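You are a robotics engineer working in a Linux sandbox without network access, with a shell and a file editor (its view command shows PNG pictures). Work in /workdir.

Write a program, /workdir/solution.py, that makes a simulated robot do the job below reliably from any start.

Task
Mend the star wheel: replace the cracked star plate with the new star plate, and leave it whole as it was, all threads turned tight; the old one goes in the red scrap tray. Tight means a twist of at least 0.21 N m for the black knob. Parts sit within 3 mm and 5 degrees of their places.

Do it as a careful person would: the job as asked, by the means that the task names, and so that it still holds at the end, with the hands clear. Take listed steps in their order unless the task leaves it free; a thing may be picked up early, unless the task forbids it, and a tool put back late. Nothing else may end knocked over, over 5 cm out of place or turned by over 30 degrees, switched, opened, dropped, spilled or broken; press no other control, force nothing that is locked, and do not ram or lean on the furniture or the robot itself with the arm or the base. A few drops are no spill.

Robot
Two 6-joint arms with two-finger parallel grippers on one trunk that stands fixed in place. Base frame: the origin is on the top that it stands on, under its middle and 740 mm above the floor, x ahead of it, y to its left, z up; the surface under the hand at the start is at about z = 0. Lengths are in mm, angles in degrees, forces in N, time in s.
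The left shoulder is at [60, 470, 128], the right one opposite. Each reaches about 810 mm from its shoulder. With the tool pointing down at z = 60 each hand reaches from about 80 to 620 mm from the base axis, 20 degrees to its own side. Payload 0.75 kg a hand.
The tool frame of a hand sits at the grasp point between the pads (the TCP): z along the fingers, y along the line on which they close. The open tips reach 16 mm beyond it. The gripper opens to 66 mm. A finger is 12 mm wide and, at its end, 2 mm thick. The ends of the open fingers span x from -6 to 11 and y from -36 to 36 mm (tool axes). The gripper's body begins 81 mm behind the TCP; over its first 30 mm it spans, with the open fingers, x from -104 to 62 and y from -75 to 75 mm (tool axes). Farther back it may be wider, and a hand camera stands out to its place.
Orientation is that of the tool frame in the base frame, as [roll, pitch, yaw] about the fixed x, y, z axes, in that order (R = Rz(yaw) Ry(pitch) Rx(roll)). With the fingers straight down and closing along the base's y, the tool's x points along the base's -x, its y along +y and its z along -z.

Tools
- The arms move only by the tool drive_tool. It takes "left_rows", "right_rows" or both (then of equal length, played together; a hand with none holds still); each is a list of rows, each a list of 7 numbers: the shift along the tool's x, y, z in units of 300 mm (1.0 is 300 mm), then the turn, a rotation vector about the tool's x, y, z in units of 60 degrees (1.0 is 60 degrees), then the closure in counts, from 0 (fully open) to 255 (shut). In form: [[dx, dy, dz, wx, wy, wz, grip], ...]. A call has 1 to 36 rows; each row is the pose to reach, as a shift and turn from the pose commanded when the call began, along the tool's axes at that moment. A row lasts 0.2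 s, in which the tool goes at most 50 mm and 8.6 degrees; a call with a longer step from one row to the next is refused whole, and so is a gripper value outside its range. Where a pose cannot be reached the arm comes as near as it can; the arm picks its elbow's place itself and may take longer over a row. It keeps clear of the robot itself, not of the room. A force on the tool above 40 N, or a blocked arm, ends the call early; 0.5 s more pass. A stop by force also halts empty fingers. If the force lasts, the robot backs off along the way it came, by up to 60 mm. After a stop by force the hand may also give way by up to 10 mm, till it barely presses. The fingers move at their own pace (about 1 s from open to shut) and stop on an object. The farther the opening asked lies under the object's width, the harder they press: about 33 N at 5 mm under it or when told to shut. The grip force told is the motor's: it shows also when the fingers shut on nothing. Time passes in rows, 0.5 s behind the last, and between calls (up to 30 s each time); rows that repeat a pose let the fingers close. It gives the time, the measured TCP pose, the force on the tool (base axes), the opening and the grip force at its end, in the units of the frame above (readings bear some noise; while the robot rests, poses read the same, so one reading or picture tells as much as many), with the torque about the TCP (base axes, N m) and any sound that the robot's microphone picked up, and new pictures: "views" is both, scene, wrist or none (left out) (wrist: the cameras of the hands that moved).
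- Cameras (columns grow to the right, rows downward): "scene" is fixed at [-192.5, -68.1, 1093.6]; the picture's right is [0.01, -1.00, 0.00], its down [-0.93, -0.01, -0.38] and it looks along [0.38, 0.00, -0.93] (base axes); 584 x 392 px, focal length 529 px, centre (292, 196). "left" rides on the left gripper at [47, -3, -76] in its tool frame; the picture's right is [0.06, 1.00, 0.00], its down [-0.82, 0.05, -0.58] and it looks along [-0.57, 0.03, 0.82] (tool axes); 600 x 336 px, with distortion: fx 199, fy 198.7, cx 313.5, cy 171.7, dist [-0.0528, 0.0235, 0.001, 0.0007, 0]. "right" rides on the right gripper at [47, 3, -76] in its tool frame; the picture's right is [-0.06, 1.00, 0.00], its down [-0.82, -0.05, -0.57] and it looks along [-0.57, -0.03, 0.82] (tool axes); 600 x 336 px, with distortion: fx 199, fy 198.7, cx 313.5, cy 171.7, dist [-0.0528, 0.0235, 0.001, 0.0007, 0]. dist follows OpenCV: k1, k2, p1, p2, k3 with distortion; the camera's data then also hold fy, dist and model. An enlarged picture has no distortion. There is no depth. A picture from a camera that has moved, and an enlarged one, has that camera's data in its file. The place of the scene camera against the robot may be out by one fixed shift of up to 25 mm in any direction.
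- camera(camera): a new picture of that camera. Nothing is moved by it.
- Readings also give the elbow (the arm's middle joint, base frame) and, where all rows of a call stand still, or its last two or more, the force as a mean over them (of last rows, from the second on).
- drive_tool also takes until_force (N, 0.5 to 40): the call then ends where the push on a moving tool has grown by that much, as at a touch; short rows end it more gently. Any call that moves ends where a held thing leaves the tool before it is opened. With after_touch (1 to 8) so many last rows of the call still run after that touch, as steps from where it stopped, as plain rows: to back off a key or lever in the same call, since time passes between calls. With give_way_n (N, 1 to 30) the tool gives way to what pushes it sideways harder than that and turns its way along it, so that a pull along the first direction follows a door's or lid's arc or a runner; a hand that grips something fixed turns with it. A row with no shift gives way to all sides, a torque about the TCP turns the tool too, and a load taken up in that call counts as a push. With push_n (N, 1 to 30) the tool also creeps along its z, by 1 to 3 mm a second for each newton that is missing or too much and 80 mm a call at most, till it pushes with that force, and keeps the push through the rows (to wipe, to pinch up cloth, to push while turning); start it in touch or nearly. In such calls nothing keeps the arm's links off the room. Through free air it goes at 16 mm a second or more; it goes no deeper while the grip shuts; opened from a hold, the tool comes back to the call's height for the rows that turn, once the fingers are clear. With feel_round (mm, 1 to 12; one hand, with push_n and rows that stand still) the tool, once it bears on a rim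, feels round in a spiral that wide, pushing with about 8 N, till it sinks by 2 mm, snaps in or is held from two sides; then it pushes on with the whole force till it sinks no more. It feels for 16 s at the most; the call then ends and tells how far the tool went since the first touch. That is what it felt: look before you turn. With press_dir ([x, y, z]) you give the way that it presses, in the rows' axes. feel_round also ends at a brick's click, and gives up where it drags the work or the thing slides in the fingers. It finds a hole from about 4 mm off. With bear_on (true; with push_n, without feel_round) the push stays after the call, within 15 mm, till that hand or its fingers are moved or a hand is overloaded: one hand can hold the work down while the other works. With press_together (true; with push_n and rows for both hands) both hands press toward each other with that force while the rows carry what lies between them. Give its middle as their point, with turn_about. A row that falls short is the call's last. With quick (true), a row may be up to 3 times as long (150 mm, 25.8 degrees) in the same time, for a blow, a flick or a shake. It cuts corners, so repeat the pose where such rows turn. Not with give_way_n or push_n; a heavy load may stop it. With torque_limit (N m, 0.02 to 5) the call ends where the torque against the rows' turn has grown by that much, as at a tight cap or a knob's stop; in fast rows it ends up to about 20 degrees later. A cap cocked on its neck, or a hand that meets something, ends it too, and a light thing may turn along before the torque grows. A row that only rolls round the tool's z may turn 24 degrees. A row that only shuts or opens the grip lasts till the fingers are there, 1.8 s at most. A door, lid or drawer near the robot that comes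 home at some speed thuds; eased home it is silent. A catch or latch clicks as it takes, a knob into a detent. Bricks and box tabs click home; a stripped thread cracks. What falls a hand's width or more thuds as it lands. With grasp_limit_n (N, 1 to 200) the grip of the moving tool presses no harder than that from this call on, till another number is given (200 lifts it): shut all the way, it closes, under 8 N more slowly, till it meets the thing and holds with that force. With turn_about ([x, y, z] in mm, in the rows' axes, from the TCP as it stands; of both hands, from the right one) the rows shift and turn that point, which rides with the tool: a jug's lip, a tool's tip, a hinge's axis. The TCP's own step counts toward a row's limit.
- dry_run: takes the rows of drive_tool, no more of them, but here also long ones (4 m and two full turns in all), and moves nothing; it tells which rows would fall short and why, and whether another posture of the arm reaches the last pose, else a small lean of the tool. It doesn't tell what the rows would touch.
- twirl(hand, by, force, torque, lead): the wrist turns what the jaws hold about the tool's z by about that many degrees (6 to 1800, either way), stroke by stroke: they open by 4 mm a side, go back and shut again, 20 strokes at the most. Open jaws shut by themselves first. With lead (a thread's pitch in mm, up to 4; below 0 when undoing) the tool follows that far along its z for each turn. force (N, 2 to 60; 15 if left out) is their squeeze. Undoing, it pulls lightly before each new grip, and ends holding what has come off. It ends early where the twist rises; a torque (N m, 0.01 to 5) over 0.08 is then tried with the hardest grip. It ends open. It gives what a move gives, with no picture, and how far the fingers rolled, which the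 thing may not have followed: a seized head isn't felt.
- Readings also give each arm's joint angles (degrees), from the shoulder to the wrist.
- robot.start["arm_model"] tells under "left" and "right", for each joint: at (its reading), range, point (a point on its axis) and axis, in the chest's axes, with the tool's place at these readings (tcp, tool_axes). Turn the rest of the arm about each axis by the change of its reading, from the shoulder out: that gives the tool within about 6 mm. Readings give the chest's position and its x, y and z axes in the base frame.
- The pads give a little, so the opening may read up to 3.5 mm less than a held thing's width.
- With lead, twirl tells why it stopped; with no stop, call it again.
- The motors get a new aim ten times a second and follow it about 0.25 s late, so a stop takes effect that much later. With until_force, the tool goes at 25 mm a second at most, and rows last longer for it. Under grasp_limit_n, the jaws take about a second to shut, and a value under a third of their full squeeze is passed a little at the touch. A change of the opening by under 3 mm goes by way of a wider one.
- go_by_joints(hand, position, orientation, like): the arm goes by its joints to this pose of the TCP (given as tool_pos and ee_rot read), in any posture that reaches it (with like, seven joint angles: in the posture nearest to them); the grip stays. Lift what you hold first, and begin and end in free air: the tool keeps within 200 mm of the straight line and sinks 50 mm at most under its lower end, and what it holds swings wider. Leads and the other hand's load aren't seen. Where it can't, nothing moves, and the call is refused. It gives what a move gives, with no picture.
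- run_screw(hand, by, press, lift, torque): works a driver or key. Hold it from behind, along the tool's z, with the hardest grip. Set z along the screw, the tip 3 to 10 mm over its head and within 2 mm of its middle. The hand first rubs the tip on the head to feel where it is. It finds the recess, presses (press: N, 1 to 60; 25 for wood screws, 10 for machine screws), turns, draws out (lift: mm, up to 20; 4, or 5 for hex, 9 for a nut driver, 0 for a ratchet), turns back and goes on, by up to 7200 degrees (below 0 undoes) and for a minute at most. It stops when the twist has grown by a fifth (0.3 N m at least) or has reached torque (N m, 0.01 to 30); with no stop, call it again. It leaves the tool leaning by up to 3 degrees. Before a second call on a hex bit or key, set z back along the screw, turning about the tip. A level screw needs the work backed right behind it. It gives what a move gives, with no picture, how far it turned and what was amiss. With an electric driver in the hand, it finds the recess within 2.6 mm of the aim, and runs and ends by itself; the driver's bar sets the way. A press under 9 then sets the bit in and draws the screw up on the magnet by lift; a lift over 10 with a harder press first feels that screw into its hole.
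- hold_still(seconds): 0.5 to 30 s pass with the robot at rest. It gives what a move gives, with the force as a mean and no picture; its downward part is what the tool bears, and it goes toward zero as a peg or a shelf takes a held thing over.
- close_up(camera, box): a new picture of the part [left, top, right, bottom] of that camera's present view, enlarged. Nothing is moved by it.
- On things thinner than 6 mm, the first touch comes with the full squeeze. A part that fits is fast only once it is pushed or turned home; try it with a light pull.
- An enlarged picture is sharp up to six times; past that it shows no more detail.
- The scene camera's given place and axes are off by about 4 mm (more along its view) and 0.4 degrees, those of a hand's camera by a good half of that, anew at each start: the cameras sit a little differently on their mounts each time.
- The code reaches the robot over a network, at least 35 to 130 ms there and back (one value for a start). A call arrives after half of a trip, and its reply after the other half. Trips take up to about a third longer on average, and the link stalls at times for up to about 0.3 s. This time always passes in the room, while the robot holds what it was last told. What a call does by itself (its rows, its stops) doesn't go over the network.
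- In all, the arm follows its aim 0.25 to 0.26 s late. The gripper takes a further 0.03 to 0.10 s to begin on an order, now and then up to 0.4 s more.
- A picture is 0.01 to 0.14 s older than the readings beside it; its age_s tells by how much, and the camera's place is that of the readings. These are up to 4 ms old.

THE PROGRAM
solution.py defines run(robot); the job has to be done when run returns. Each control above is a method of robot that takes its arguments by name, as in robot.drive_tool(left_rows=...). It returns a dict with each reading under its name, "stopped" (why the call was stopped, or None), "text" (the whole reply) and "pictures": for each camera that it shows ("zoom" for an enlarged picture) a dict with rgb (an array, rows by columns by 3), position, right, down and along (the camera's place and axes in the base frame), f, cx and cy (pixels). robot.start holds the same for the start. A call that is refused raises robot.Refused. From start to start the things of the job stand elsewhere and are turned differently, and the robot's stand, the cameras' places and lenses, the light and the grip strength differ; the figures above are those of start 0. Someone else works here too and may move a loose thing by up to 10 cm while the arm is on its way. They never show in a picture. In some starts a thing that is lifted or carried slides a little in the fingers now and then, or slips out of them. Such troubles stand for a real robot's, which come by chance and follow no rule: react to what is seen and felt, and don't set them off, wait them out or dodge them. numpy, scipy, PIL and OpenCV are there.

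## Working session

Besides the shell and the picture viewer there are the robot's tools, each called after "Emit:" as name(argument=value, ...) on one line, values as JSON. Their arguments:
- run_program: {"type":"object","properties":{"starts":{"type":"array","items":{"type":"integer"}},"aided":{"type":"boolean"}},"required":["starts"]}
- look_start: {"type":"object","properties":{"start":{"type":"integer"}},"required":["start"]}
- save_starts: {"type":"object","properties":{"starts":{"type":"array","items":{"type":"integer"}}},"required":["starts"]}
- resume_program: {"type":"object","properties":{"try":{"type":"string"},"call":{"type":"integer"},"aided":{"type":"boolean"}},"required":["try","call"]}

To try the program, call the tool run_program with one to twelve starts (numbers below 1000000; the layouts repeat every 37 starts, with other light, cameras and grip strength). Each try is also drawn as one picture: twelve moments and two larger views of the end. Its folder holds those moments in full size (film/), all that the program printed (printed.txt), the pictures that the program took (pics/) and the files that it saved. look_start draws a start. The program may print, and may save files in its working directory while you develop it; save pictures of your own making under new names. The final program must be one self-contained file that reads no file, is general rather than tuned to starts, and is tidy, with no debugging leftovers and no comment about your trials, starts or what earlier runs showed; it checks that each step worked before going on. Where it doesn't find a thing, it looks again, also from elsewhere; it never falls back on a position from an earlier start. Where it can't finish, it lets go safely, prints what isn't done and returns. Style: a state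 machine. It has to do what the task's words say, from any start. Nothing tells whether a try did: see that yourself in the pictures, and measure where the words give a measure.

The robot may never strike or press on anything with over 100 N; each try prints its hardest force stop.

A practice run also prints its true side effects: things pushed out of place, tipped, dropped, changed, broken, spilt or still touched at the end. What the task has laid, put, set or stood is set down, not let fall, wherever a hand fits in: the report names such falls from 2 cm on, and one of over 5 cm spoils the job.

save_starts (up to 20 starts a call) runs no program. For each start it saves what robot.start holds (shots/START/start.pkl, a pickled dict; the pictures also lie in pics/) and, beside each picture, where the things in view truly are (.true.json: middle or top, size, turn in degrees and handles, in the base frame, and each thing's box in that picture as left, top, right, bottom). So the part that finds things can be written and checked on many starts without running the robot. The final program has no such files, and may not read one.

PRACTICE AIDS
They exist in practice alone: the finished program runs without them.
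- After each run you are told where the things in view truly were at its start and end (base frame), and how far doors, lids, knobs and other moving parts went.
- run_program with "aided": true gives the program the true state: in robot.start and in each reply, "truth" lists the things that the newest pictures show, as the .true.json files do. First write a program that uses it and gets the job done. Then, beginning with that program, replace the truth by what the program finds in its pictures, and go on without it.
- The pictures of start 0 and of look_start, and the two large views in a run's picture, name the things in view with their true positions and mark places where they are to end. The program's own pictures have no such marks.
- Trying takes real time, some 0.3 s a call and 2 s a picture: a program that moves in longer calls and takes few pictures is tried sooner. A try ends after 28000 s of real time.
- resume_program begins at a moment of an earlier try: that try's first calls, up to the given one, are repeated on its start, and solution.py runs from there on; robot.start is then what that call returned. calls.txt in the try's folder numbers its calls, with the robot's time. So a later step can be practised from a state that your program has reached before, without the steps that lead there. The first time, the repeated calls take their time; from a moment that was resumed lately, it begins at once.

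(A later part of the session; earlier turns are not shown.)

View /workdir/runs/043_start1032/film.png

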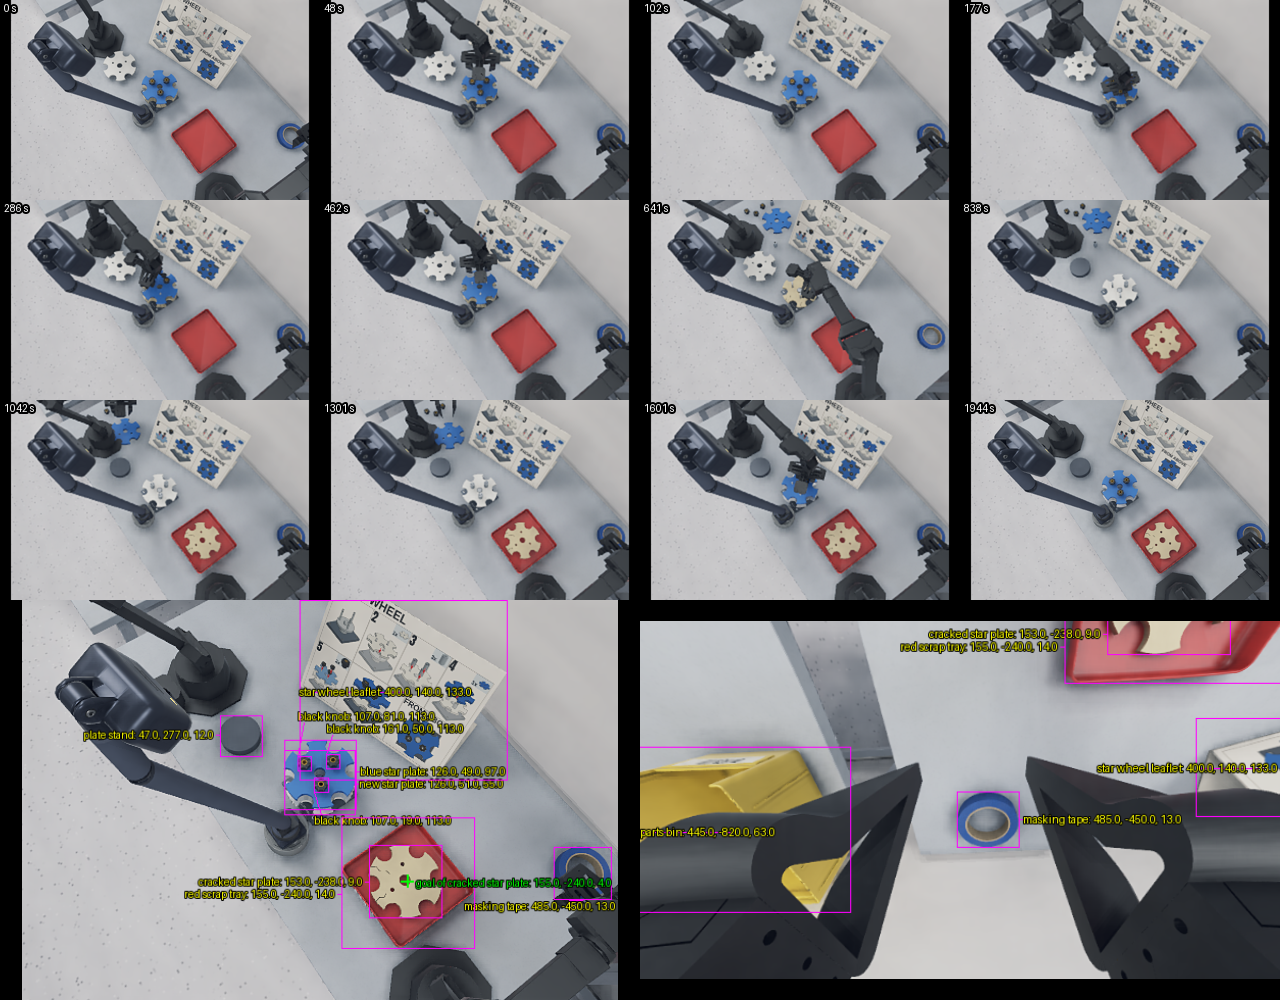

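View /workdir/runs/043_start36/film.png

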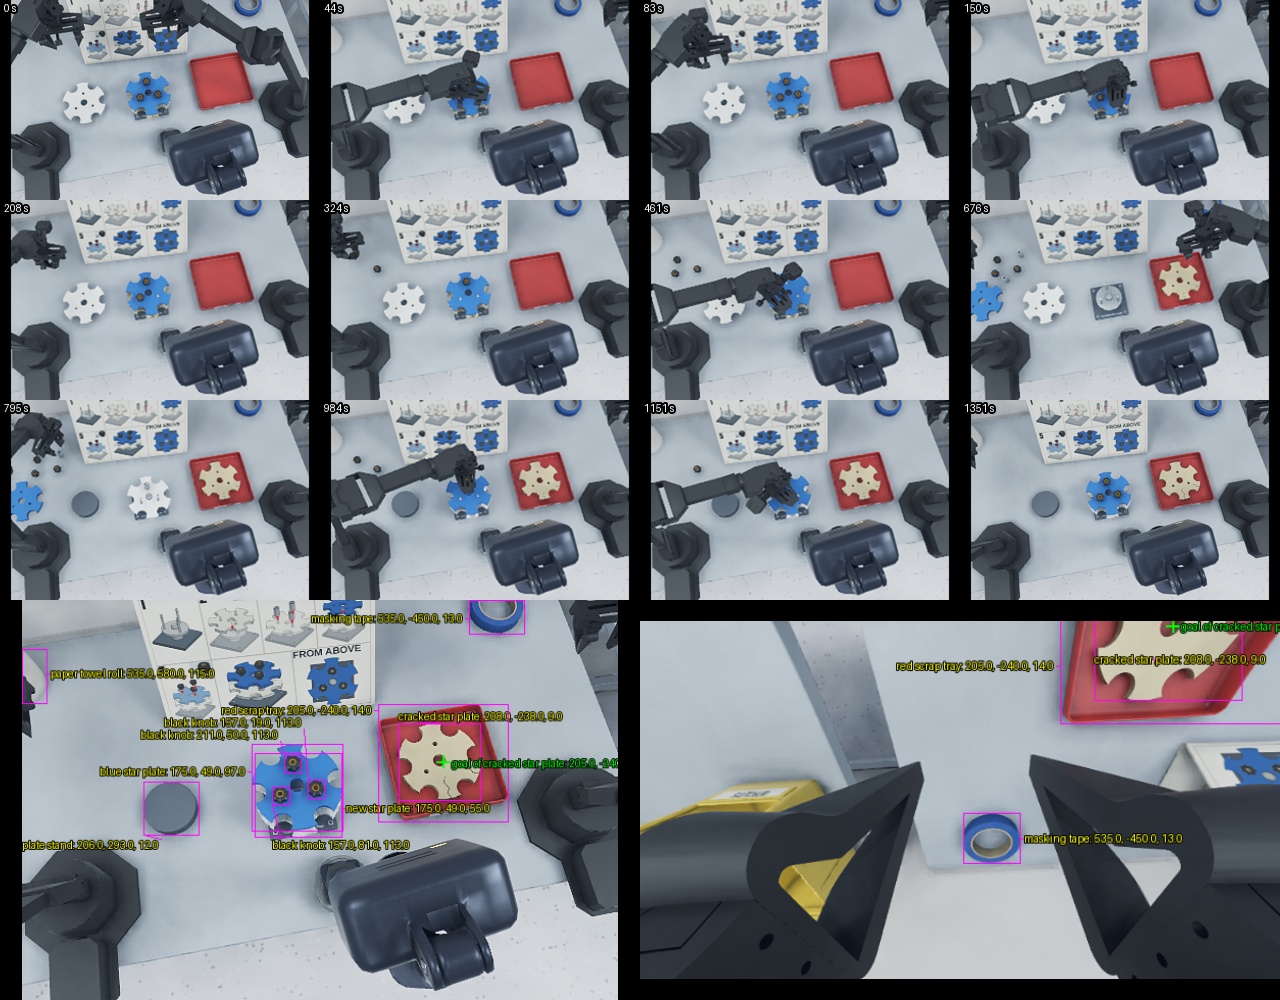

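```bash
cd /workdir && for d in runs/042_start* runs/043_start*; do echo "== $d"; cut -c1-130 $d/printed.txt | sort | uniq -c; done
```

```text
== runs/042_start222
      1 The star wheel is mended, and the cracked plate is in the scrap tray.
== runs/042_start223
      1 Looking for the spacer.
      1 The star wheel is mended, and the cracked plate is in the scrap tray.
== runs/042_start224
      1 The star wheel is mended, and the cracked plate is in the scrap tray.
== runs/042_start225
      1 The star wheel is mended, and the cracked plate is in the scrap tray.
== runs/042_start226
      1 The star wheel is mended, and the cracked plate is in the scrap tray.
== runs/042_start227
      1 Looking for the spacer.
      1 The star wheel is mended, and the cracked plate is in the scrap tray.
== runs/042_start228
      1 The star wheel is mended, and the cracked plate is in the scrap tray.
== runs/042_start229
      1 Looking for the cracked plate.
      1 Setback: stopped in row 11 (right hand): the held thing left the tool; the commanded pose is now the measured one.
      2 Setback: stopped in row 4 (left hand): the force on the tool changed by as much as was asked; the commanded pose now lies on the r
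      1 The star wheel is mended, and the cracked plate is in the scrap tray.
== runs/042_start230
      2 Looking for the knob.
      1 Setback: stopped in row 30 (left hand): the held thing left the tool; the commanded pose is now the measured one.
      1 The star wheel is mended, and the cracked plate is in the scrap tray.
== runs/042_start231
      1 The star wheel is mended, and the cracked plate is in the scrap tray.
== runs/042_start232
      1 The star wheel is mended, and the cracked plate is in the scrap tray.
== runs/042_start233
      1 Looking for the spacer.
      1 Setback: stopped in row 5 (left hand): the force on the tool changed by as much as was asked; the commanded pose now lies on the r
      1 The star wheel is mended, and the cracked plate is in the scrap tray.
== runs/043_start1011
      1 The star wheel is mended, and the cracked plate is in the scrap tray.
== runs/043_start1012
      1 The star wheel is mended, and the cracked plate is in the scrap tray.
== runs/043_start1013
      1 Looking for the knob.
      1 The star wheel is mended, and the cracked plate is in the scrap tray.
== runs/043_start1015
      1 The star wheel is mended, and the cracked plate is in the scrap tray.
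== runs/043_start1016
      1 Looking for the spacer.
      1 Setback: stopped in row 4 (left hand): the force on the tool changed by as much as was asked; the commanded pose now lies on the r
      1 The star wheel is mended, and the cracked plate is in the scrap tray.
== runs/043_start1018
      1 Looking for the knob.
      1 Setback: stopped in row 1 (left hand): the force on the tool passed its limit at 40 N (the readings are from after the stop); the 
      1 The star wheel is mended, and the cracked plate is in the scrap tray.
== runs/043_start1020
      1 Setback: the blue plate does not go onto the studs.
      1 The star wheel is mended, and the cracked plate is in the scrap tray.
== runs/043_start1022
      1 The star wheel is mended, and the cracked plate is in the scrap tray.
== runs/043_start1026
      1 The star wheel is mended, and the cracked plate is in the scrap tray.
== runs/043_start1028
      1 Setback: stopped in row 3 (left hand): the force on the tool changed by as much as was asked; the commanded pose now lies on the r
      1 Setback: stopped in row 4 (left hand): the force on the tool changed by as much as was asked; the commanded pose now lies on the r
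      1 The star wheel is mended, and the cracked plate is in the scrap tray.
== runs/043_start1032
     10 Looking for the blue plate.
      1 Setback: stopped in row 12 (left hand): the held thing left the tool; the commanded pose is now the measured one.
      2 Setback: stopped in row 4 (left hand): the held thing left the tool; the commanded pose is now the measured one.
      1 Setback: stopped in row 5 (left hand): the force on the tool changed by as much as was asked; the commanded pose now lies on the r
      3 Setback: stopped in row 5 (left hand): the held thing left the tool; the commanded pose is now the measured one.
      3 Setback: the hand fell short.
      1 The star wheel is mended, and the cracked plate is in the scrap tray.
== runs/043_start36
      1 The star wheel is mended, and the cracked plate is in the scrap tray.
```

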